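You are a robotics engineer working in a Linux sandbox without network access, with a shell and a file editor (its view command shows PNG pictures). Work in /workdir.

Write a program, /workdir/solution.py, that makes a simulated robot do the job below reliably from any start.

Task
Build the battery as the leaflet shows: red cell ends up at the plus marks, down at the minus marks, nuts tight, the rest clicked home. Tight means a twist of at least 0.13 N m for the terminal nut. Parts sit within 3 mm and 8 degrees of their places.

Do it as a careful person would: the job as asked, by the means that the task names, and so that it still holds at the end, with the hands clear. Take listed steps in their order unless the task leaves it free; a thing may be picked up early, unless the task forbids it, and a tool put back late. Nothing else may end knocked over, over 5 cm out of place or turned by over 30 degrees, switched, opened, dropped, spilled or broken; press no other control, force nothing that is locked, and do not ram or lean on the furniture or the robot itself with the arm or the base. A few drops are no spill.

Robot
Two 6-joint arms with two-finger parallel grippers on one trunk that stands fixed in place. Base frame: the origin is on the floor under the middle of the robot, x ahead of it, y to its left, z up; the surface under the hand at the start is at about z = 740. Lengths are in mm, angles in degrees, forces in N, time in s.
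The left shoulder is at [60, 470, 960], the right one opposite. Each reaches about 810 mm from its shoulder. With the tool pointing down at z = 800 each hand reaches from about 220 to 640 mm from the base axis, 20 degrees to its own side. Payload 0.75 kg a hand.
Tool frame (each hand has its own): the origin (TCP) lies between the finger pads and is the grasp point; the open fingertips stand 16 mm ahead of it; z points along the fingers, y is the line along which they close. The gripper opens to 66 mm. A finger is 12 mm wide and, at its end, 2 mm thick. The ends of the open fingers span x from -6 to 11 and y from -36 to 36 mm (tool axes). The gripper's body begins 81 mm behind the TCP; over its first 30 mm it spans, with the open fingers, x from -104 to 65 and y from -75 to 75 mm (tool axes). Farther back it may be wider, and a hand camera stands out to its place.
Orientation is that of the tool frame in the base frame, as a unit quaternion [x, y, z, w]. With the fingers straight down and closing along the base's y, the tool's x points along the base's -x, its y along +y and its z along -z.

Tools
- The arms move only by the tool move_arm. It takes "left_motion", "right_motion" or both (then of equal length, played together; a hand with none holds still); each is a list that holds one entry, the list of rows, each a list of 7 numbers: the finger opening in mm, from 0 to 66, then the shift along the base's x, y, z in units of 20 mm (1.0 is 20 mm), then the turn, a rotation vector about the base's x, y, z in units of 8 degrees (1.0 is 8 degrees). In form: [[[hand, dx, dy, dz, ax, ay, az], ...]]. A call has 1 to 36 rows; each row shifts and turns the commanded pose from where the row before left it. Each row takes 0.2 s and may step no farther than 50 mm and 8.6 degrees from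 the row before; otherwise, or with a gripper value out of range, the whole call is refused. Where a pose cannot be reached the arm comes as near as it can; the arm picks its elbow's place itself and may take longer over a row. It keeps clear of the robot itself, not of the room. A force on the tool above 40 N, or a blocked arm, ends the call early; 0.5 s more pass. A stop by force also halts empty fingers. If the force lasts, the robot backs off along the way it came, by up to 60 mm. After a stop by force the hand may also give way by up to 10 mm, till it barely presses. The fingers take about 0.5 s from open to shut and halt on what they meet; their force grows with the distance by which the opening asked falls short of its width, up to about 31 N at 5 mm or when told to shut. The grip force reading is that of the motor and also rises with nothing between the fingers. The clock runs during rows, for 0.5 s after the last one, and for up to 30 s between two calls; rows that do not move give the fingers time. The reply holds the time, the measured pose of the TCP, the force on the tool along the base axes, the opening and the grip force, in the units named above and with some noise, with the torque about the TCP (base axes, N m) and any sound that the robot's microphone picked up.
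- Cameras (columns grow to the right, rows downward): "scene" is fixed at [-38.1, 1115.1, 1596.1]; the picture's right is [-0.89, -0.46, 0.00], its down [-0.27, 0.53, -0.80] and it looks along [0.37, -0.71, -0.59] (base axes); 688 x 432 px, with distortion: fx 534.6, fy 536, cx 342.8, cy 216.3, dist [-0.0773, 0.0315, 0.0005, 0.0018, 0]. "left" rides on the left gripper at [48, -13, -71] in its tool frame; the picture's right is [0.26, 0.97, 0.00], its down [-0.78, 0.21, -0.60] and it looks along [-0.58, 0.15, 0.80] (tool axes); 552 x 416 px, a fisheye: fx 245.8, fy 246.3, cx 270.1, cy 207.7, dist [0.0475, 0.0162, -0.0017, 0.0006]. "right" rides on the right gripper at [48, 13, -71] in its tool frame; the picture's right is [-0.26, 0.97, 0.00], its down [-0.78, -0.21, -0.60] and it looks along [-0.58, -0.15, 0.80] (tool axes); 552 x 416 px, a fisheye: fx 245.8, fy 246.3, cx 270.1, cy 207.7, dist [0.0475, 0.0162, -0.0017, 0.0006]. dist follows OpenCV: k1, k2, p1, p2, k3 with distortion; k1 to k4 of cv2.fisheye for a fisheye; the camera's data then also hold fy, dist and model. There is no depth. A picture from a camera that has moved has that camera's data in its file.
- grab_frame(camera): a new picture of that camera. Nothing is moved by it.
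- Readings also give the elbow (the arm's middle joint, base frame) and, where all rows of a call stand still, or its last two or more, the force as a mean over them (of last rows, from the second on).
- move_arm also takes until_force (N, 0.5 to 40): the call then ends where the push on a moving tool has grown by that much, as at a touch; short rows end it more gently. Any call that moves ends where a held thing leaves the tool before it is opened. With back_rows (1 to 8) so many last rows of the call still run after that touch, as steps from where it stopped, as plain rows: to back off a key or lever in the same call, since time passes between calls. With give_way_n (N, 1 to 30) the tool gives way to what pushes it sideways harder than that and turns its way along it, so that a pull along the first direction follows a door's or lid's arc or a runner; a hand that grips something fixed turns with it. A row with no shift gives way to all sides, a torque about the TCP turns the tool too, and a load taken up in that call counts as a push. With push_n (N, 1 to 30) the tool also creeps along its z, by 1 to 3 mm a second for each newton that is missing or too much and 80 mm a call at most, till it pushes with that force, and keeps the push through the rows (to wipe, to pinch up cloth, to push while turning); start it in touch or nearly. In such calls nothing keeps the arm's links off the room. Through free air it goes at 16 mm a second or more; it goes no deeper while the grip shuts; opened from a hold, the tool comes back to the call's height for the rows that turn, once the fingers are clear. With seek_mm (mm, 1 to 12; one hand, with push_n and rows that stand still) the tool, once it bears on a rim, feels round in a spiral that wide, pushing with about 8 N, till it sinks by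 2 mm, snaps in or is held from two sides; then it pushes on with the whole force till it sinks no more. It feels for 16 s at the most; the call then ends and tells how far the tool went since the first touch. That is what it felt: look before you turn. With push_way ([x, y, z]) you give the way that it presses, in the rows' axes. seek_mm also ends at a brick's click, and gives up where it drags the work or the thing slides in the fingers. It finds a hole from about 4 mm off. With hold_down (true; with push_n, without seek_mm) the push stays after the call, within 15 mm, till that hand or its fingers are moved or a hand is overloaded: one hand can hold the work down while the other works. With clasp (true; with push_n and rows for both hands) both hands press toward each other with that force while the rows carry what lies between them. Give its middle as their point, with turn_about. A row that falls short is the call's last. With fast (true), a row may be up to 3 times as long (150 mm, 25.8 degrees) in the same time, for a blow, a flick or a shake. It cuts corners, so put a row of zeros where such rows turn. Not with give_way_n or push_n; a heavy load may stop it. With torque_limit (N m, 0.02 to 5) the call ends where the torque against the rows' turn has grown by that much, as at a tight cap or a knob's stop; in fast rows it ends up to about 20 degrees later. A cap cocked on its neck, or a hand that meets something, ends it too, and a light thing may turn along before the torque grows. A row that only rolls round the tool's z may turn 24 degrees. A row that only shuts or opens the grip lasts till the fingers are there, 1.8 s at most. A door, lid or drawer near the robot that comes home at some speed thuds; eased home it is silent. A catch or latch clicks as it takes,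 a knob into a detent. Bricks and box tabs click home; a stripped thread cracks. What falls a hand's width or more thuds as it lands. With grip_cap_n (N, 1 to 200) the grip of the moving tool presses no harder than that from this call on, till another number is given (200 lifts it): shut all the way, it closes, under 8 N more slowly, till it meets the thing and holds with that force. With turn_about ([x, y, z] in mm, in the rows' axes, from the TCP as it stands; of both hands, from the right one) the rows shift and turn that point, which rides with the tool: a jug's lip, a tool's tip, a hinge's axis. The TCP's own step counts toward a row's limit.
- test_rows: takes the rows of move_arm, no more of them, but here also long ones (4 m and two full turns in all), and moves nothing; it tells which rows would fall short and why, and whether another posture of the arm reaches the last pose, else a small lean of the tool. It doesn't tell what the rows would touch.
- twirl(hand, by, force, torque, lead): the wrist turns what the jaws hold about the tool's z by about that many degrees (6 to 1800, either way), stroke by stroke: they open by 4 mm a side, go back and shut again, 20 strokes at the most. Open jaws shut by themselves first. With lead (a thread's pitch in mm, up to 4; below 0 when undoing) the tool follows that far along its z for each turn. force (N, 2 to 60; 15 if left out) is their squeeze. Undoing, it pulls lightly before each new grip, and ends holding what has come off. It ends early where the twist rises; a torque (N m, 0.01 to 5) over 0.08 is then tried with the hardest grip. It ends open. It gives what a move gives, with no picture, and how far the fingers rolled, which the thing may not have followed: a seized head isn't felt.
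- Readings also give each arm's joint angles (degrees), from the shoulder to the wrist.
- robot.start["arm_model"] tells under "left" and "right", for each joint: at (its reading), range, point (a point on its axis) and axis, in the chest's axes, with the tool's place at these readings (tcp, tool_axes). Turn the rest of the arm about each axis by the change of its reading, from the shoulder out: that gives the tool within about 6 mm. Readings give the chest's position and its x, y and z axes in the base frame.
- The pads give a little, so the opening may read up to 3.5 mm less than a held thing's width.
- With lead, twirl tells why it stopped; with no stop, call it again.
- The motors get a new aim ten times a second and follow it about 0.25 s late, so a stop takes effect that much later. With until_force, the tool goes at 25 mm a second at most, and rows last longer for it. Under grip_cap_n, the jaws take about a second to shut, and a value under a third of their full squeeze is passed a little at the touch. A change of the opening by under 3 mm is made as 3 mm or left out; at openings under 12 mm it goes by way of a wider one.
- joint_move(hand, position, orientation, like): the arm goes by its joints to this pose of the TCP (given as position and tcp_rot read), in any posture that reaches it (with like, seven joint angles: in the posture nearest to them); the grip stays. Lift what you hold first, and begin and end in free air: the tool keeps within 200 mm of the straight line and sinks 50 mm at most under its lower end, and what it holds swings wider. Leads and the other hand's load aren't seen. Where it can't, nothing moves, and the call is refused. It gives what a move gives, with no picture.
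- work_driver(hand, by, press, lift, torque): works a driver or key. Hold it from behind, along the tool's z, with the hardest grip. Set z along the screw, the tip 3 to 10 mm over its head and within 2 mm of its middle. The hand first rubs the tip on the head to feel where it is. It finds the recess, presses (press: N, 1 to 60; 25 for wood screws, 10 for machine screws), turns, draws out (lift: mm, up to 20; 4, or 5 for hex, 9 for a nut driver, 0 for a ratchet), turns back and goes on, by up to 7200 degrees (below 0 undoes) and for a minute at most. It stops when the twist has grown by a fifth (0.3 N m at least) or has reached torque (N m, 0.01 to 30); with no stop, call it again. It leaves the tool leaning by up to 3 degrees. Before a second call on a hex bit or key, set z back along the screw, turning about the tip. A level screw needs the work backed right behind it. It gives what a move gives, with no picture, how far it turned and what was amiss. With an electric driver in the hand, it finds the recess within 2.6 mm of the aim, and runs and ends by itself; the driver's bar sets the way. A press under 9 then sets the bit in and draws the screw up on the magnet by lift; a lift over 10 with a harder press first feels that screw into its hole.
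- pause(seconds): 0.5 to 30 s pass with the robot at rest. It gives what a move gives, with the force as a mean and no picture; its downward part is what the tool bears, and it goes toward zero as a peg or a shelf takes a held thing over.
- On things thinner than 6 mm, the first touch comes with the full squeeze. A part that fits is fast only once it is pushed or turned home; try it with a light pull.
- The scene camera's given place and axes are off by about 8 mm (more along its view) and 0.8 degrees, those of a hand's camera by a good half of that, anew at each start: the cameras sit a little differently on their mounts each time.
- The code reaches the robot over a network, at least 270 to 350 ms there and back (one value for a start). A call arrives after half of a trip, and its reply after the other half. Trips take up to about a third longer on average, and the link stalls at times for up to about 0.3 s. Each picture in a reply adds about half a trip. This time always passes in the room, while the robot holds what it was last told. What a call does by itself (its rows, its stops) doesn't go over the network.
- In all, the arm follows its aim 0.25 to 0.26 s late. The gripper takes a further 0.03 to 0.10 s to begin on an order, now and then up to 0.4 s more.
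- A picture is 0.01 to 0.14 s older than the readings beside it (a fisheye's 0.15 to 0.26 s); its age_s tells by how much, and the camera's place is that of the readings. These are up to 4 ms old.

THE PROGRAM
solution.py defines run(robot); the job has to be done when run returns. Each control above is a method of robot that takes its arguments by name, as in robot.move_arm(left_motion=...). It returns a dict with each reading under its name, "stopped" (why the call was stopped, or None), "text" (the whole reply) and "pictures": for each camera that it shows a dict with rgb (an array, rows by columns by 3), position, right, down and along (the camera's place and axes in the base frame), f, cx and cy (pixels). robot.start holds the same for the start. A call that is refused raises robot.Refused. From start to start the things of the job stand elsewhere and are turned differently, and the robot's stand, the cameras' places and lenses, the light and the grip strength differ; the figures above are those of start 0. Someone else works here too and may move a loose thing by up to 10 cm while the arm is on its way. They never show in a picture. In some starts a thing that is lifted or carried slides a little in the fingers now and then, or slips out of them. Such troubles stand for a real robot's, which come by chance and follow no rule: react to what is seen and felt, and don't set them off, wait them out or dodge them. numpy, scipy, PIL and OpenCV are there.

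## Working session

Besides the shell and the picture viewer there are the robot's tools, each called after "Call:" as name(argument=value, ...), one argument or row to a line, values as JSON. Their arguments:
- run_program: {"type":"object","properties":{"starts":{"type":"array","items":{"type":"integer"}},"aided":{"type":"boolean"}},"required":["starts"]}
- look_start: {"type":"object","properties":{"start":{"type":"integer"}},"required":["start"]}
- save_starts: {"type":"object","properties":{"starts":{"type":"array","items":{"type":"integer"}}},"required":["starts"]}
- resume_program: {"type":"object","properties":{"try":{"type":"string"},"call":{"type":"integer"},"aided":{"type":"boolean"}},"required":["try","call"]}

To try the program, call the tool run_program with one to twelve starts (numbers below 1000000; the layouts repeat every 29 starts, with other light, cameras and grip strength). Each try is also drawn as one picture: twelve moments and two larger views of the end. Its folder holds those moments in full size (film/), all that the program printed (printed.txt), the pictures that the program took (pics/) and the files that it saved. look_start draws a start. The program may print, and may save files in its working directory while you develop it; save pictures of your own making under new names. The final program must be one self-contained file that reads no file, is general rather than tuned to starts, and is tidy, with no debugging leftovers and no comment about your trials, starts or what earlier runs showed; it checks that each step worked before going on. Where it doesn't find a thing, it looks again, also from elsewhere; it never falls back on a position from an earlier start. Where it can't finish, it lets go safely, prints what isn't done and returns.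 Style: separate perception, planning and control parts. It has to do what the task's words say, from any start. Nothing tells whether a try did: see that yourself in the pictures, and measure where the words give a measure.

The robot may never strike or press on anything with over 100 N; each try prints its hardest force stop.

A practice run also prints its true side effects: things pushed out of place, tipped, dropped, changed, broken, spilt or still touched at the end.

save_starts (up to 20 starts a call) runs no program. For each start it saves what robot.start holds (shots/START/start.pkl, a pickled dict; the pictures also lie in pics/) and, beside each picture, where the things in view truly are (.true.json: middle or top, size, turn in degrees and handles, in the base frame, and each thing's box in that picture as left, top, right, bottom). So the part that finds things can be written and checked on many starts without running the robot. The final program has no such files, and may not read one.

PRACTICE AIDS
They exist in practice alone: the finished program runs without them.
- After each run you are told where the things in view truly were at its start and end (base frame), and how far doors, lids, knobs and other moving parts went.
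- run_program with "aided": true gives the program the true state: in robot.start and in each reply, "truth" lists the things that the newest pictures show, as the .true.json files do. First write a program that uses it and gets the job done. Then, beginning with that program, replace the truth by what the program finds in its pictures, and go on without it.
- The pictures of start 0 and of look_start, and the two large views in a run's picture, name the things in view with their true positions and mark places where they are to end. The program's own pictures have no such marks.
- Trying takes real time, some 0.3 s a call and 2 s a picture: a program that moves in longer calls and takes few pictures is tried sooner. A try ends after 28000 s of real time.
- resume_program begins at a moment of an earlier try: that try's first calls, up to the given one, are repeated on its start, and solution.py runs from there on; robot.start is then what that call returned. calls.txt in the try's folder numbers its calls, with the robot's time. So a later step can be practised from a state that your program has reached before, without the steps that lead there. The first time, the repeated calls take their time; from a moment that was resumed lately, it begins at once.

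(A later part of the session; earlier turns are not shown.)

Call:
run_program(
  starts=[150,1019,1033,1060,1073,1063,1013,1071,1039,1001,1008,1007],
  aided=true,
)

```text
start 150: the program ran to its end; ended at 2119 s after 1019 calls; force stops 0; side effects: none; picture: runs/064_start150/film.png
truly, at the start (base frame, mm): battery housing middle [345.0, 4.0, 786.0], turned -9.0 degrees; battery cell middle [225.0, 195.0, 775.0], turned -66.0 degrees; battery cell middle [458.0, 308.0, 779.0], turned -93.0 degrees; battery cell middle [443.0, 120.0, 775.0], turned -17.0 degrees; battery cell middle [453.0, 208.0, 779.0], turned -93.0 degrees; battery cell middle [513.0, 355.0, 779.0], turned -93.0 degrees; battery cell middle [510.0, 305.0, 779.0], turned -93.0 degrees; battery cell middle [508.0, 255.0, 779.0], turned -93.0 degrees; battery cell middle [530.0, 146.0, 775.0], turned 20.0 degrees; cell spacer middle [664.0, 344.0, 755.0], turned -38.0 degrees; copper contact disc middle [565.0, 45.0, 746.0], turned -83.0 degrees; copper contact disc middle [447.0, -298.0, 746.0], turned -174.0 degrees; terminal nut middle [420.0, -91.0, 747.0], turned 93.0 degrees; terminal nut middle [406.0, -127.0, 747.0], turned -174.0 degrees; battery cover middle [654.0, -307.0, 755.0], turned -102.0 degrees; balance board middle [570.0, -331.0, 762.0], turned -91.0 degrees
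truly, at the end (base frame, mm): battery housing middle [305.0, -21.0, 786.0], turned -58.0 degrees; battery cell middle [319.0, -19.0, 779.0], turned 51.0 degrees; battery cell middle [269.0, 15.0, 779.0], turned -175.0 degrees; battery cell middle [255.0, 36.0, 779.0], turned -9.0 degrees; battery cell middle [277.0, 50.0, 779.0], turned -165.0 degrees; battery cell middle [290.0, 28.0, 779.0], turned 79.0 degrees; battery cell middle [306.0, 4.0, 779.0], turned -64.0 degrees; battery cell middle [284.0, -9.0, 779.0], turned 132.0 degrees; battery cell middle [297.0, -31.0, 779.0], turned -126.0 degrees; cell spacer middle [287.0, 9.0, 810.0], turned -59.0 degrees; copper contact disc middle [273.0, 32.0, 819.0], turned 111.0 degrees; battery cover middle [287.0, 9.0, 827.0], turned -59.0 degrees; balance board middle [336.0, -70.0, 787.0], turned -59.0 degrees; blade fuse middle [325.0, -52.0, 789.0], turned -59.0 degrees; socket cap middle [347.0, -88.0, 792.0], turned -58.0 degrees; cell holder middle [481.0, 282.0, 749.0], turned -93.0 degrees

start 1019: the program ran to its end; ended at 2111 s after 1002 calls; force stops 0; side effects: none; picture: runs/064_start1019/film.png
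truly, at the start (base frame, mm): battery housing middle [587.0, 79.0, 786.0], turned -70.0 degrees; battery cell middle [579.0, 469.0, 775.0], turned -1.0 degrees; battery cell middle [296.0, 277.0, 775.0], turned -120.0 degrees; battery cell middle [344.0, 346.0, 775.0], turned -65.0 degrees; battery cell middle [282.0, 215.0, 775.0], turned -83.0 degrees; battery cell middle [578.0, 400.0, 775.0], turned -169.0 degrees; battery cell middle [496.0, 350.0, 779.0], turned -90.0 degrees; battery cell middle [496.0, 300.0, 779.0], turned -90.0 degrees; battery cell middle [498.0, 64.0, 775.0], turned 117.0 degrees; cell spacer middle [370.0, 160.0, 746.0], turned -179.0 degrees; copper contact disc middle [610.0, -333.0, 746.0], turned -80.0 degrees; copper contact disc middle [305.0, -309.0, 746.0], turned -92.0 degrees; terminal nut middle [414.0, -39.0, 747.0], turned 157.0 degrees; terminal nut middle [467.0, -73.0, 761.0], turned 111.0 degrees; battery cover middle [328.0, 26.0, 755.0], turned -124.0 degrees; balance board middle [534.0, -220.0, 762.0], turned -93.0 degrees
truly, at the end (base frame, mm): battery housing middle [305.0, -17.0, 786.0], turned -62.0 degrees; battery cell middle [271.0, 21.0, 779.0], turned 77.0 degrees; battery cell middle [281.0, 55.0, 779.0], turned 162.0 degrees; battery cell middle [307.0, 7.0, 779.0], turned 5.0 degrees; battery cell middle [284.0, -4.0, 779.0], turned -88.0 degrees; battery cell middle [293.0, 33.0, 779.0], turned 151.0 degrees; battery cell middle [318.0, -16.0, 779.0], turned -109.0 degrees; battery cell middle [295.0, -27.0, 779.0], turned 166.0 degrees; battery cell middle [259.0, 43.0, 779.0], turned 101.0 degrees; cell spacer middle [289.0, 14.0, 810.0], turned 117.0 degrees; copper contact disc middle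 [276.0, 38.0, 819.0], turned -92.0 degrees; terminal nut middle [276.0, 38.0, 832.0], turned 150.0 degrees; battery cover middle [289.0, 14.0, 827.0], turned -63.0 degrees; balance board middle [332.0, -69.0, 787.0], turned -63.0 degrees; blade fuse middle [322.0, -50.0, 789.0], turned -63.0 degrees; socket cap middle [341.0, -87.0, 792.0], turned -62.0 degrees

start 1033: the program ran to its end; ended at 2216 s after 1042 calls; force stops 0; side effects: none; picture: runs/064_start1033/film.png
truly, at the start (base frame, mm): battery housing middle [525.0, 92.0, 786.0], turned -157.0 degrees; battery cell middle [310.0, 407.0, 775.0], turned 79.0 degrees; battery cell middle [482.0, 406.0, 779.0], turned -97.0 degrees; battery cell middle [528.0, 237.0, 775.0], turned 91.0 degrees; battery cell middle [378.0, 117.0, 775.0], turned -104.0 degrees; battery cell middle [540.0, 450.0, 779.0], turned -97.0 degrees; battery cell middle [534.0, 400.0, 779.0], turned -97.0 degrees; battery cell middle [528.0, 350.0, 779.0], turned -97.0 degrees; battery cell middle [522.0, 301.0, 779.0], turned -97.0 degrees; cell spacer middle [668.0, 250.0, 753.0], turned 95.0 degrees; copper contact disc middle [515.0, -132.0, 759.0], turned -45.0 degrees; copper contact disc middle [604.0, -333.0, 746.0], turned -23.0 degrees; terminal nut middle [453.0, -86.0, 747.0], turned -160.0 degrees; terminal nut middle [397.0, -143.0, 747.0], turned 13.0 degrees; battery cover middle [687.0, -190.0, 755.0], turned -178.0 degrees; balance board middle [549.0, -194.0, 762.0], turned -89.0 degrees
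truly, at the end (base frame, mm): battery housing middle [307.0, -9.0, 786.0], turned -42.0 degrees; battery cell middle [319.0, -2.0, 779.0], turned -48.0 degrees; battery cell middle [262.0, 15.0, 779.0], turned 175.0 degrees; battery cell middle [260.0, 51.0, 779.0], turned 34.0 degrees; battery cell middle [243.0, 32.0, 779.0], turned -87.0 degrees; battery cell middle [302.0, -21.0, 779.0], turned -170.0 degrees; battery cell middle [279.0, 34.0, 779.0], turned 99.0 degrees; battery cell middle [300.0, 15.0, 779.0], turned -167.0 degrees; battery cell middle [283.0, -4.0, 779.0], turned -93.0 degrees; cell spacer middle [280.0, 15.0, 810.0], turned -43.0 degrees; copper contact disc middle [301.0, -3.0, 819.0], turned -11.0 degrees; copper contact disc middle [261.0, 33.0, 819.0], turned 107.0 degrees; terminal nut middle [261.0, 33.0, 832.0], turned -129.0 degrees; terminal nut middle [301.0, -3.0, 832.0], turned 16.0 degrees; battery cover middle [280.0, 15.0, 827.0], turned -43.0 degrees; balance board middle [350.0, -48.0, 787.0], turned -43.0 degrees

start 1060: the program ran to its end; ended at 2446 s after 1149 calls; force stops 0; side effects: none; picture: runs/064_start1060/film.png
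truly, at the start (base frame, mm): battery housing middle [567.0, 33.0, 786.0], turned -47.0 degrees; battery cell middle [408.0, 406.0, 775.0], turned -172.0 degrees; battery cell middle [290.0, 313.0, 775.0], turned 70.0 degrees; battery cell middle [341.0, 195.0, 775.0], turned 140.0 degrees; battery cell middle [371.0, 138.0, 775.0], turned 165.0 degrees; battery cell middle [460.0, 414.0, 775.0], turned 132.0 degrees; battery cell middle [496.0, 300.0, 779.0], turned -90.0 degrees; battery cell middle [496.0, 250.0, 779.0], turned -90.0 degrees; battery cell middle [426.0, 140.0, 775.0], turned -83.0 degrees; cell spacer middle [604.0, 339.0, 755.0], turned 22.0 degrees; copper contact disc middle [380.0, 17.0, 746.0], turned 42.0 degrees; copper contact disc middle [636.0, -379.0, 746.0], turned -6.0 degrees; terminal nut middle [387.0, -66.0, 747.0], turned -167.0 degrees; terminal nut middle [354.0, -194.0, 747.0], turned 127.0 degrees; battery cover middle [636.0, -220.0, 755.0], turned -87.0 degrees; balance board middle [544.0, -230.0, 762.0], turned -86.0 degrees
truly, at the end (base frame, mm): battery housing middle [281.0, -32.0, 786.0], turned -80.0 degrees; battery cell middle [294.0, -34.0, 779.0], turned -49.0 degrees; battery cell middle [255.0, 40.0, 779.0], turned 35.0 degrees; battery cell middle [280.0, 44.0, 779.0], turned 85.0 degrees; battery cell middle [285.0, 19.0, 779.0], turned 63.0 degrees; battery cell middle [291.0, -9.0, 779.0], turned 178.0 degrees; cell spacer middle [275.0, 3.0, 810.0], turned -80.0 degrees; battery cover middle [274.0, 3.0, 827.0], turned -80.0 degrees; balance board middle [291.0, -89.0, 787.0], turned -80.0 degrees; blade fuse middle [288.0, -68.0, 789.0], turned -81.0 degrees; socket cap middle [295.0, -109.0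, 792.0], turned -79.0 degrees; cell holder middle [469.0, 275.0, 749.0], turned -90.0 degrees; fittings holder middle [511.0, -165.0, 750.0], turned -88.0 degrees; spacer rest middle [590.0, 255.0, 746.0], turned -90.0 degrees

start 1073: the program ran to its end; ended at 2017 s after 999 calls; force stops 0; side effects: none; picture: runs/064_start1073/film.png
truly, at the start (base frame, mm): battery housing middle [363.0, 224.0, 786.0], turned 1.0 degrees; battery cell middle [334.0, 442.0, 775.0], turned -61.0 degrees; battery cell middle [444.0, 400.0, 779.0], turned -90.0 degrees; battery cell middle [444.0, 350.0, 779.0], turned -90.0 degrees; battery cell middle [340.0, 360.0, 775.0], turned 100.0 degrees; battery cell middle [505.0, 534.0, 775.0], turned 25.0 degrees; battery cell middle [496.0, 400.0, 779.0], turned -90.0 degrees; battery cell middle [496.0, 350.0, 779.0], turned -90.0 degrees; battery cell middle [557.0, 213.0, 775.0], turned -99.0 degrees; cell spacer middle [639.0, 341.0, 759.0], turned 91.0 degrees; copper contact disc middle [399.0, 109.0, 746.0], turned -145.0 degrees; copper contact disc middle [622.0, -243.0, 746.0], turned -76.0 degrees; terminal nut middle [353.0, -29.0, 747.0], turned -117.0 degrees; terminal nut middle [376.0, -106.0, 747.0], turned 106.0 degrees; battery cover middle [583.0, 112.0, 755.0], turned 22.0 degrees; balance board middle [571.0, -166.0, 762.0], turned -106.0 degrees
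truly, at the end (base frame, mm): battery housing middle [273.0, -28.0, 786.0], turned -86.0 degrees; battery cell middle [286.0, -31.0, 779.0], turned -67.0 degrees; cell spacer middle [271.0, 7.0, 810.0], turned 93.0 degrees; battery cover middle [271.0, 7.0, 827.0], turned -87.0 degrees; balance board middle [277.0, -86.0, 787.0], turned 93.0 degrees; blade fuse middle [276.0, -65.0, 789.0], turned -87.0 degrees; socket cap middle [279.0, -107.0, 792.0], turned 96.0 degrees; cell holder middle [469.0, 375.0, 749.0], turned -90.0 degrees; spacer rest middle [608.0, 339.0, 746.0], turned -92.0 degrees; fittings holder middle [563.0, -93.0, 750.0], turned -106.0 degrees

start 1063: the program ran to its end; ended at 2142 s after 971 calls; force stops 0; side effects: none; picture: runs/064_start1063/film.png
truly, at the start (base frame, mm): battery housing middle [320.0, 21.0, 786.0], turned -171.0 degrees; battery cell middle [230.0, 344.0, 775.0], turned -54.0 degrees; battery cell middle [344.0, 250.0, 775.0], turned -168.0 degrees; battery cell middle [348.0, 130.0, 775.0], turned -74.0 degrees; battery cell middle [506.0, -17.0, 775.0], turned -142.0 degrees; battery cell middle [504.0, 346.0, 779.0], turned -90.0 degrees; battery cell middle [504.0, 296.0, 779.0], turned -90.0 degrees; battery cell middle [504.0, 246.0, 779.0], turned -90.0 degrees; battery cell middle [504.0, 196.0, 779.0], turned -90.0 degrees; cell spacer middle [603.0, 33.0, 746.0], turned 66.0 degrees; copper contact disc middle [566.0, -464.0, 746.0], turned -6.0 degrees; copper contact disc middle [244.0, -89.0, 746.0], turned -132.0 degrees; terminal nut middle [441.0, -138.0, 761.0], turned -29.0 degrees; terminal nut middle [397.0, -251.0, 747.0], turned 151.0 degrees; battery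 cover middle [598.0, -118.0, 755.0], turned -59.0 degrees; balance board middle [494.0, -292.0, 762.0], turned -86.0 degrees
truly, at the end (base frame, mm): battery housing middle [297.0, -18.0, 786.0], turned -70.0 degrees; battery cell middle [310.0, -19.0, 779.0], turned 163.0 degrees; battery cell middle [286.0, -27.0, 779.0], turned 109.0 degrees; cell spacer middle [285.0, 14.0, 810.0], turned 110.0 degrees; battery cover middle [285.0, 14.0, 827.0], turned -70.0 degrees; balance board middle [317.0, -72.0, 787.0], turned -70.0 degrees; blade fuse middle [310.0, -53.0, 789.0], turned -70.0 degrees; socket cap middle [324.0, -92.0, 792.0], turned 111.0 degrees; cell holder middle [476.0, 271.0, 749.0], turned -90.0 degrees; fittings holder middle [461.0, -227.0, 750.0], turned -86.0 degrees; spacer rest middle [590.0, 255.0, 746.0], turned -90.0 degrees

start 1013: the program ran to its end; ended at 2125 s after 1000 calls; force stops 0; side effects: none; picture: runs/064_start1013/film.png
truly, at the start (base frame, mm): battery housing middle [595.0, 161.0, 786.0], turned -131.0 degrees; battery cell middle [342.0, 448.0, 775.0], turned -135.0 degrees; battery cell middle [307.0, 300.0, 775.0], turned -172.0 degrees; battery cell middle [444.0, 350.0, 779.0], turned -90.0 degrees; battery cell middle [373.0, 294.0, 775.0], turned -164.0 degrees; battery cell middle [649.0, 344.0, 775.0], turned -83.0 degrees; battery cell middle [496.0, 400.0, 779.0], turned -90.0 degrees; battery cell middle [496.0, 350.0, 779.0], turned -90.0 degrees; battery cell middle [496.0, 300.0, 779.0], turned -90.0 degrees; cell spacer middle [406.0, 71.0, 746.0], turned -92.0 degrees; copper contact disc middle [428.0, 212.0, 746.0], turned -70.0 degrees; copper contact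 disc middle [634.0, -192.0, 746.0], turned -105.0 degrees; terminal nut middle [403.0, -47.0, 747.0], turned -151.0 degrees; terminal nut middle [379.0, -110.0, 747.0], turned 51.0 degrees; battery cover middle [653.0, -69.0, 755.0], turned 97.0 degrees; balance board middle [512.0, -197.0, 762.0], turned -94.0 degrees
truly, at the end (base frame, mm): battery housing middle [291.0, -23.0, 786.0], turned -79.0 degrees; battery cell middle [279.0, -30.0, 779.0], turned -154.0 degrees; battery cell middle [304.0, -25.0, 779.0], turned -86.0 degrees; cell spacer middle [285.0, 11.0, 810.0], turned -79.0 degrees; battery cover middle [285.0, 11.0, 827.0], turned -79.0 degrees; balance board middle [302.0, -80.0, 787.0], turned -79.0 degrees; blade fuse middle [298.0, -60.0, 789.0], turned -80.0 degrees; socket cap middle [306.0, -101.0, 792.0], turned 100.0 degrees; cell holder middle [468.0, 375.0, 749.0], turned -90.0 degrees; spacer rest middle [590.0, 355.0, 746.0], turned -90.0 degrees; fittings holder middle [490.0, -127.0, 750.0], turned -94.0 degrees

start 1071: the program ran to its end; ended at 2058 s after 989 calls; force stops 0; side effects: none; picture: runs/064_start1071/film.png
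truly, at the start (base frame, mm): battery housing middle [595.0, 161.0, 786.0], turned -131.0 degrees; battery cell middle [342.0, 448.0, 775.0], turned -135.0 degrees; battery cell middle [307.0, 300.0, 775.0], turned -172.0 degrees; battery cell middle [444.0, 350.0, 779.0], turned -90.0 degrees; battery cell middle [373.0, 294.0, 775.0], turned -164.0 degrees; battery cell middle [649.0, 344.0, 775.0], turned -83.0 degrees; battery cell middle [496.0, 400.0, 779.0], turned -90.0 degrees; battery cell middle [496.0, 350.0, 779.0], turned -90.0 degrees; battery cell middle [496.0, 300.0, 779.0], turned -90.0 degrees; cell spacer middle [406.0, 71.0, 746.0], turned -92.0 degrees; copper contact disc middle [428.0, 212.0, 746.0], turned -70.0 degrees; copper contact disc middle [634.0, -192.0, 746.0], turned -105.0 degrees; terminal nut middle [403.0, -47.0, 747.0], turned -151.0 degrees; terminal nut middle [379.0, -110.0, 747.0], turned 51.0 degrees; battery cover middle [653.0, -69.0, 755.0], turned 97.0 degrees; balance board middle [512.0, -197.0, 762.0], turned -94.0 degrees
truly, at the end (base frame, mm): battery housing middle [292.0, -28.0, 786.0], turned -81.0 degrees; battery cell middle [280.0, -35.0, 779.0], turned -155.0 degrees; battery cell middle [296.0, 23.0, 779.0], turned -86.0 degrees; battery cell middle [292.0, 48.0, 779.0], turned 159.0 degrees; battery cell middle [305.0, -31.0, 779.0], turned 61.0 degrees; battery cell middle [301.0, -6.0, 779.0], turned 129.0 degrees; battery cell middle [276.0, -10.0, 779.0], turned -141.0 degrees; battery cell middle [267.0, 43.0, 779.0], turned -140.0 degrees; cell spacer middle [286.0, 7.0, 810.0], turned -80.0 degrees; copper contact disc middle [282.0, 33.0, 819.0], turned -109.0 degrees; copper contact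 disc middle [346.0, -14.0, 745.0], turned 121.0 degrees; terminal nut middle [403.0, -47.0, 747.0], turned -151.0 degrees; terminal nut middle [379.0, -110.0, 747.0], turned 51.0 degrees; battery cover middle [653.0, -69.0, 755.0], turned 97.0 degrees; balance board middle [512.0, -197.0, 762.0], turned -94.0 degrees; blade fuse middle [586.0, -267.0, 744.0], turned 171.0 degrees

start 1039: the program ran to its end; ended at 2103 s after 1024 calls; force stops 0; side effects: none; picture: runs/064_start1039/film.png
truly, at the start (base frame, mm): battery housing middle [380.0, 28.0, 786.0], turned 0.0 degrees; battery cell middle [285.0, 292.0, 775.0], turned -121.0 degrees; battery cell middle [332.0, 286.0, 775.0], turned -47.0 degrees; battery cell middle [369.0, 126.0, 775.0], turned 21.0 degrees; battery cell middle [452.0, 94.0, 775.0], turned 134.0 degrees; battery cell middle [545.0, 359.0, 779.0], turned -91.0 degrees; battery cell middle [615.0, 357.0, 775.0], turned 62.0 degrees; battery cell middle [543.0, 259.0, 779.0], turned -91.0 degrees; battery cell middle [509.0, 71.0, 775.0], turned 0.0 degrees; cell spacer middle [646.0, 87.0, 746.0], turned -82.0 degrees; copper contact disc middle [517.0, -36.0, 746.0], turned 111.0 degrees; copper contact disc middle [731.0, -292.0, 746.0], turned 62.0 degrees; terminal nut middle [412.0, -164.0, 747.0], turned -123.0 degrees; terminal nut middle [396.0, -286.0, 747.0], turned -74.0 degrees; battery cover middle [640.0, -226.0, 755.0], turned -89.0 degrees; balance board middle [538.0, -320.0, 762.0], turned -95.0 degrees
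truly, at the end (base frame, mm): battery housing middle [323.0, -18.0, 786.0], turned -44.0 degrees; battery cell middle [278.0, 6.0, 779.0], turned 108.0 degrees; battery cell middle [260.0, 24.0, 779.0], turned 149.0 degrees; battery cell middle [317.0, -31.0, 779.0], turned -162.0 degrees; battery cell middle [335.0, -13.0, 779.0], turned 122.0 degrees; battery cell middle [299.0, -14.0, 779.0], turned 16.0 degrees; cell spacer middle [297.0, 5.0, 810.0], turned -44.0 degrees; battery cover middle [296.0, 4.0, 827.0], turned -44.0 degrees; balance board middle [365.0, -58.0, 787.0], turned -44.0 degrees; blade fuse middle [350.0, -44.0, 789.0], turned -44.0 degrees; socket cap middle [380.0, -73.0, 792.0], turned -43.0 degrees; cell holder middle [516.0, 285.0, 749.0], turned -91.0 degrees; fittings holder middle [516.0, -250.0, 750.0], turned -95.0 degrees; spacer rest middle [640.0, 255.0, 746.0], turned -90.0 degrees

start 1001: the program ran to its end; ended at 2073 s after 989 calls; force stops 0; side effects: none; picture: runs/064_start1001/film.png
truly, at the start (base frame, mm): battery housing middle [358.0, 31.0, 786.0], turned 178.0 degrees; battery cell middle [357.0, 368.0, 775.0], turned -41.0 degrees; battery cell middle [452.0, 305.0, 779.0], turned -90.0 degrees; battery cell middle [339.0, 206.0, 775.0], turned 10.0 degrees; battery cell middle [356.0, 161.0, 775.0], turned 47.0 degrees; battery cell middle [484.0, 424.0, 775.0], turned -54.0 degrees; battery cell middle [504.0, 304.0, 779.0], turned -90.0 degrees; battery cell middle [504.0, 254.0, 779.0], turned -90.0 degrees; battery cell middle [517.0, 154.0, 775.0], turned -96.0 degrees; cell spacer middle [650.0, 341.0, 746.0], turned 124.0 degrees; copper contact disc middle [625.0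, -388.0, 746.0], turned -88.0 degrees; copper contact disc middle [375.0, -282.0, 746.0], turned -149.0 degrees; terminal nut middle [342.0, -160.0, 747.0], turned -105.0 degrees; terminal nut middle [363.0, -216.0, 747.0], turned 80.0 degrees; battery cover middle [535.0, 46.0, 755.0], turned -110.0 degrees; balance board middle [525.0, -310.0, 762.0], turned -96.0 degrees
truly, at the end (base frame, mm): battery housing middle [319.0, -17.0, 786.0], turned -44.0 degrees; battery cell middle [331.0, -11.0, 779.0], turned 42.0 degrees; battery cell middle [274.0, 44.0, 779.0], turned -59.0 degrees; battery cell middle [256.0, 25.0, 779.0], turned 64.0 degrees; battery cell middle [292.0, 26.0, 779.0], turned 53.0 degrees; battery cell middle [313.0, 6.0, 779.0], turned -164.0 degrees; battery cell middle [313.0, -29.0, 779.0], turned 14.0 degrees; cell spacer middle [294.0, 7.0, 810.0], turned 137.0 degrees; battery cover middle [294.0, 7.0, 827.0], turned -43.0 degrees; balance board middle [361.0, -57.0, 787.0], turned -44.0 degrees; blade fuse middle [346.0, -42.0, 789.0], turned -44.0 degrees; socket cap middle [376.0, -71.0, 792.0], turned -43.0 degrees; cell holder middle [477.0, 280.0, 749.0], turned -90.0 degrees; fittings holder middle [504.0, -240.0, 750.0], turned -97.0 degrees; spacer rest middle [590.0, 255.0, 746.0], turned -90.0 degrees

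start 1008: the program ran to its end; ended at 1956 s after 910 calls; force stops 0; side effects: none; picture: runs/064_start1008/film.png
truly, at the start (base frame, mm): battery housing middle [412.0, 47.0, 786.0], turned 111.0 degrees; battery cell middle [444.0, 350.0, 779.0], turned -90.0 degrees; battery cell middle [444.0, 300.0, 779.0], turned -90.0 degrees; battery cell middle [345.0, 247.0, 775.0], turned 151.0 degrees; battery cell middle [312.0, 178.0, 775.0], turned -94.0 degrees; battery cell middle [581.0, 366.0, 775.0], turned 144.0 degrees; battery cell middle [496.0, 300.0, 779.0], turned -90.0 degrees; battery cell middle [496.0, 250.0, 779.0], turned -90.0 degrees; battery cell middle [496.0, 200.0, 779.0], turned -90.0 degrees; cell spacer middle [689.0, 288.0, 759.0], turned 157.0 degrees; copper contact disc middle [477.0, -198.0, 753.0], turned 114.0 degrees; copper contact disc middle [487.0, -102.0, 746.0], turned 8.0 degrees; terminal nut middle [400.0, -258.0, 761.0], turned -163.0 degrees; terminal nut middle [345.0, -290.0, 761.0], turned 3.0 degrees; battery cover middle [587.0, -22.0, 755.0], turned -90.0 degrees; balance board middle [415.0, -332.0, 762.0], turned -98.0 degrees
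truly, at the end (base frame, mm): battery housing middle [319.0, -4.0, 786.0], turned -41.0 degrees; battery cell middle [290.0, 38.0, 779.0], turned -85.0 degrees; battery cell middle [274.0, 19.0, 779.0], turned 155.0 degrees; battery cell middle [255.0, 35.0, 779.0], turned -175.0 degrees; battery cell middle [271.0, 55.0, 779.0], turned -135.0 degrees; battery cell middle [331.0, 3.0, 779.0], turned -138.0 degrees; battery cell middle [312.0, 20.0, 779.0], turned -175.0 degrees; battery cell middle [295.0, 0.0, 779.0], turned 153.0 degrees; battery cell middle [315.0, -16.0, 779.0], turned 154.0 degrees; cell spacer middle [293.0, 19.0, 810.0], turned 139.0 degrees; copper contact disc middle [313.0, 1.0, 819.0], turned 179.0 degrees; copper contact disc middle [272.0, 37.0, 819.0], turned -49.0 degrees; battery cover middle [293.0, 19.0, 827.0], turned -42.0 degrees; balance board middle [364.0, -42.0, 787.0], turned -41.0 degrees; blade fuse middle [348.0, -28.0, 789.0], turned -41.0 degrees; socket cap middle [380.0, -55.0, 792.0], turned -42.0 degrees

start 1007: the program ran to its end; ended at 2225 s after 1053 calls; force stops 0; side effects: none; picture: runs/064_start1007/film.png
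truly, at the start (base frame, mm): battery housing middle [570.0, -20.0, 786.0], turned 133.0 degrees; battery cell middle [427.0, 376.0, 775.0], turned 45.0 degrees; battery cell middle [444.0, 250.0, 779.0], turned -90.0 degrees; battery cell middle [350.0, 245.0, 775.0], turned 115.0 degrees; battery cell middle [380.0, 109.0, 775.0], turned 107.0 degrees; battery cell middle [691.0, 327.0, 775.0], turned -30.0 degrees; battery cell middle [496.0, 250.0, 779.0], turned -90.0 degrees; battery cell middle [496.0, 200.0, 779.0], turned -90.0 degrees; battery cell middle [582.0, 117.0, 775.0], turned 123.0 degrees; cell spacer middle [341.0, 1.0, 746.0], turned -123.0 degrees; copper contact disc middle [468.0, -459.0, 746.0], turned 172.0 degrees; copper contact disc middle [582.0, -197.0, 746.0], turned -71.0 degrees; terminal nut middle [407.0, -119.0, 747.0], turned 157.0 degrees; terminal nut middle [470.0, -147.0, 747.0], turned -30.0 degrees; battery cover middle [733.0, -428.0, 755.0], turned 51.0 degrees; balance board middle [500.0, -357.0, 762.0], turned -90.0 degrees
truly, at the end (base frame, mm): battery housing middle [289.0, -27.0, 786.0], turned -83.0 degrees; battery cell middle [302.0, -30.0, 779.0], turned 172.0 degrees; battery cover middle [285.0, 8.0, 827.0], turned 95.0 degrees; balance board middle [296.0, -85.0, 787.0], turned 97.0 degrees; blade fuse middle [293.0, -64.0, 789.0], turned -84.0 degrees; socket cap middle [299.0, -106.0, 792.0], turned -84.0 degrees; fittings holder middle [471.0, -290.0, 750.0], turned -91.0 degrees; cell holder middle [469.0, 226.0, 749.0], turned -90.0 degrees; spacer rest middle [590.0, 205.0, 746.0], turned -90.0 degrees
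```

```bash
cd /workdir; for d in runs/064_*; do echo $d; grep -h "^!!\|RESULT\|pop" $d/log.txt | cut -c1-150; done
```

```text
runs/064_start1001
RESULT 17 clicks 4 [] cpu 84
runs/064_start1007
!! #564 Trouble the disc is no longer where it was | complete:235 fit:249 bring:214 fetch:204 <genexpr>:204 pick:182 take:221 come_over:208
RESULT 17 clicks 4 [] cpu 94
runs/064_start1008
RESULT 17 clicks 4 [] cpu 71
runs/064_start1013
RESULT 17 clicks 4 [] cpu 104
runs/064_start1019
RESULT 17 clicks 4 [] cpu 88
runs/064_start1033
!! #870 Trouble something is in the way at the cover | complete:235 fit:249 bring:214 fetch:204 <genexpr>:204 pick:182 take:223
RESULT 17 clicks 4 [] cpu 91
runs/064_start1039
RESULT 17 clicks 4 [] cpu 83
runs/064_start1060
!! #568 Trouble the disc has swung in the fingers | complete:235 fit:251 insert:135 aim:80 measure:74
!! #596 Trouble the nut slipped out of the right hand | complete:235 fit:249 bring:214 fetch:204 <genexpr>:204 pick:182 take:227 rise:47 move:37 check
!! #988 Trouble the fuse is no longer where it was | complete:235 fit:249 bring:214 fetch:204 <genexpr>:204 pick:182 take:221 come_over:208
RESULT 17 clicks 4 [] cpu 96
runs/064_start1063
!! #516 Trouble the disc has swung in the fingers | complete:235 fit:251 insert:135 aim:80 measure:74
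RESULT 17 clicks 4 [] cpu 123
runs/064_start1071
!! #598 Trouble the disc slipped out of the right hand | complete:235 fit:250 approach:51 travel:57 move:37 check_load:33
!! #640 Trouble no disc was found within reach | complete:235 fit:249 bring:214 fetch:207
!! #684 Trouble no disc was found within reach | complete:235 fit:249 bring:214 fetch:207
!! #727 Trouble no disc was found within reach | complete:235 fit:249 bring:214 fetch:207
!! #770 Trouble no disc was found within reach | complete:235 fit:249 bring:214 fetch:207
!! #814 Trouble no disc was found within reach | complete:235 fit:249 bring:214 fetch:207
!! #857 Trouble no disc was found within reach | complete:235 fit:249 bring:214 fetch:207
!! #901 Trouble no disc was found within reach | complete:235 fit:249 bring:214 fetch:207
!! #945 Trouble no disc was found within reach | complete:235 fit:249 bring:214 fetch:207
!! #988 Trouble no disc was found within reach | complete:235 fit:249 bring:214 fetch:207
!! giving up a step failed again and again
RESULT 10 clicks 0 ['disc', 'nut', 'nut', 'cover', 'fuse', 'board', 'cap'] cpu 136
runs/064_start1073
RESULT 17 clicks 4 [] cpu 76
runs/064_start150
!! #468 Trouble the spacer is no longer where it was | complete:235 fit:249 bring:214 fetch:204 <genexpr>:204 pick:182 take:221 come_over:208
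RESULT 17 clicks 4 [] cpu 79
```

```bash
cd /workdir; awk '/checkpoint.*disc/{f=1} f' runs/064_start1071/log.txt | head -60 | cut -c1-190
```

```text
== checkpoint 581 disc t=1044 real 948
  #585 look disc s158 sup 1.00 58 [632.7 -191.6 745.5] err [-1.3 0.4 -0.5] tilt 1/0 
  #587 again disc s159 sup 0.98 57 [633.5 -191.9 745.7] err [-0.5 0.1 -0.3] tilt 1/0 
  #587 pick 9.7 right 29 [0.1 0.3 -0.9]
  #590 hover disc s160 sup 1.00 51 [632.9 -191.3 746.8] err [-1.1 0.7 0.8] tilt 1/0 
  #593 grip 14.6 15 [0.8 0.4 0.2 -0.1 0.1 0.3]
** #594 moved copper contact disc [ 636. -192.  856.] -106.0 1
  #595 held disc s161 sup 1.00 33 [635.0 -191.5 858.1] err [-1.0 0.5 1.1] tilt 1/1 [0.3 0.1 -4.0 -0.8 -0.2 0.0]
** #597 moved copper contact disc [440. -47. 868.] 37.0 24
   #598 move_arm 1093.3 ['stopped in row 13 (right hand): the held thing left the tool; the commanded pose is now the measured one']
Once more: the disc slipped out of the right hand.
!! #598 Trouble the disc slipped out of the right hand | complete:235 fit:250 approach:51 travel:57 move:37 check_load:33
  #628 housing right 0.86 343 [1.2 -1.1 1.3 -1.2 -0.1 0.1] H [290.2 -28.6 -80.1] off [1.3 0.2 -0.2 -3.4 0.2 3.5]
  #630 housing right 0.86 346 [0.4 -0.3 0.9 -0.1 -0.3 -0.6] H [290.1 -28.8 -80.2] off [1.3 0.2 -0.2 -3.4 0.1 3.4]
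  #632 look disc s176 sup 1.00 36 [344.6 -15.9 749.0] err [-1.4 -1.9 4.0] tilt 178/180 
  #634 again disc s177 sup 1.00 36 [343.8 -13.7 746.5] err [-2.2 0.3 1.5] tilt 179/180 
  #634 pick inf None None 
  #634 push inf None
  #636 askew disc s178 sup 0.41 14 [296.9 -17.4 826.5] err [14.9 -50.4 7.5] tilt 141/0 [-6.0 8.5 16.8 112.4 99.3 40.5]
  #638 askew disc s179 sup 0.74 17 [281.0 15.0 818.1] err [-1.0 -18.0 -0.9] tilt 136/0 [-41.0 -1.2 8.0 81.7 112.8 28.2]
  #640 again disc s180 sup 0.10 2 [280.6 16.5 815.8] err [-1.4 -16.5 -3.2] tilt 136/0 [-42.7 -1.3 5.7 81.6 112.5 28.0]
  #640 askew disc s180 sup 0.50 15 [321.0 7.8 823.6] err [39.0 -25.2 4.6] tilt 140/0 [-21.4 33.6 13.8 -144.3 11.0 31.8]
Once more: no disc was found within reach.
!! #640 Trouble no disc was found within reach | complete:235 fit:249 bring:214 fetch:207
  #670 housing right 0.86 341 [0.0 -0.4 1.0 -0.9 0.1 0.3] H [290.3 -28.7 -80.2] off [1.3 0.2 -0.2 -3.4 0.1 3.5]
  #672 housing right 0.86 343 [0.4 -0.0 0.7 -0.1 -0.3 -0.5] H [290.3 -28.8 -80.2] off [1.3 0.2 -0.2 -3.4 0.1 3.4]
  #674 look disc s195 sup 1.00 36 [345.0 -15.8 749.0] err [-1.0 -1.8 4.0] tilt 179/180 
  #676 again disc s196 sup 1.00 36 [344.2 -14.0 747.0] err [-1.8 -0.0 2.0] tilt 179/180 
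  #676 pick inf None None 
  #676 push inf None
  #678 look disc s197 sup 0.26 15 [579.4 -261.8 742.9] err [233.4 -247.8 -2.1] tilt 21/180 
  #680 askew disc s198 sup 0.73 19 [309.2 -4.7 816.0] err [27.2 -37.7 -3.0] tilt 146/0 [-10.2 21.7 6.6 -124.2 -85.9 27.9]
  #682 again disc s199 sup 0.00 0 [309.2 -4.7 815.8] err [27.2 -37.7 -3.2] tilt 146/0 [-10.2 21.8 6.4 -124.2 -85.8 27.8]
  #682 askew disc s199 sup 0.56 15 [321.7 -30.9 829.1] err [39.7 -63.9 10.1] tilt 114/0 [18.6 27.3 17.4 -122.2 -9.3 55.7]
  #684 again disc s200 sup 0.19 7 [320.1 -31.6 831.8] err [38.1 -64.6 12.8] tilt 114/0 [19.2 25.7 20.0 -122.0 -10.1 57.2]
  #684 askew disc s200 sup 0.48 14 [284.8 14.8 830.3] err [2.8 -18.2 11.3] tilt 126/0 [-40.7 3.2 19.6 102.0 82.4 38.7]
Once more: no disc was found within reach.
!! #684 Trouble no disc was found within reach | complete:235 fit:249 bring:214 fetch:207
  #713 housing right 0.87 346 [0.2 -0.8 0.7 -1.2 -0.1 0.5] H [290.5 -28.7 -80.2] off [1.3 0.2 -0.2 -3.5 0.1 3.5]
  #715 housing right 0.85 337 [0.6 0.2 0.6 -0.0 -0.4 -0.4] H [290.5 -28.8 -80.2] off [1.3 0.2 -0.2 -3.5 0.0 3.4]
  #717 look disc s215 sup 1.00 36 [344.9 -15.5 748.3] err [-1.1 -1.5 3.3] tilt 178/180 
  #719 again disc s216 sup 1.00 36 [343.9 -14.6 747.0] err [-2.1 -0.6 2.0] tilt 179/180 
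  #719 pick inf None None 
  #719 push inf None
  #721 look disc s217 sup 0.24 14 [601.7 -264.7 742.8] err [255.7 -250.7 -2.2] tilt 3/180 
  #723 askew disc s218 sup 0.74 20 [309.9 -4.2 814.5] err [27.9 -37.2 -4.5] tilt 147/0 [-10.7 22.1 5.1 -148.2 -44.2 35.2]
  #725 again disc s219 sup 0.00 0 [309.9 -4.2 814.5] err [27.9 -37.2 -4.5] tilt 147/0 [-10.7 22.1 5.1 -148.2 -44.2 35.2]
  #725 askew disc s219 sup 0.52 14 [320.9 -34.5 822.4] err [38.9 -67.5 3.4] tilt 153/0 [15.9 29.9 13.3 151.4 51.3 29.1]
  #727 again disc s220 sup 0.06 2 [321.1 -33.4 821.0] err [39.1 -66.4 2.0] tilt 154/0 [15.0 30.4 12.0 151.3 50.7 26.8]
  #727 askew disc s220 sup 0.52 13 [293.8 15.8 828.4] err [11.8 -17.2 9.4] tilt 128/0 [-40.3 10.9 17.8 76.5 107.7 36.4]
Once more: no disc was found within reach.
!! #727 Trouble no disc was found within reach | complete:235 fit:249 bring:214 fetch:207
  #756 housing right 0.86 341 [-0.1 -0.5 0.7 -0.9 -0.2 0.4] H [290.6 -28.7 -80.1] off [1.4 0.2 -0.2 -3.5 0.0 3.5]
  #758 housing right 0.84 338 [0.2 0.1 0.5 0.0 -0.3 -0.4] H [290.6 -28.7 -80.2] off [1.4 0.2 -0.1 -3.5 0.0 3.4]
  #760 look disc s235 sup 1.00 36 [345.4 -14.1 750.2] err [-0.6 -0.1 5.2] tilt 139/180 
  #762 again disc s236 sup 1.00 36 [343.8 -13.6 748.8] err [-2.2 0.4 3.8] tilt 178/180 
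  #762 pick inf None None 
  #762 push inf None
  #764 look disc s237 sup 0.33 19 [602.3 -269.7 740.9] err [256.3 -255.7 -4.1] tilt 32/180 
  #766 askew disc s238 sup 0.67 18 [309.6 -3.7 817.4] err [27.6 -36.7 -1.6] tilt 146/0 [-11.1 21.8 7.9 -148.0 -44.6 36.6]
```

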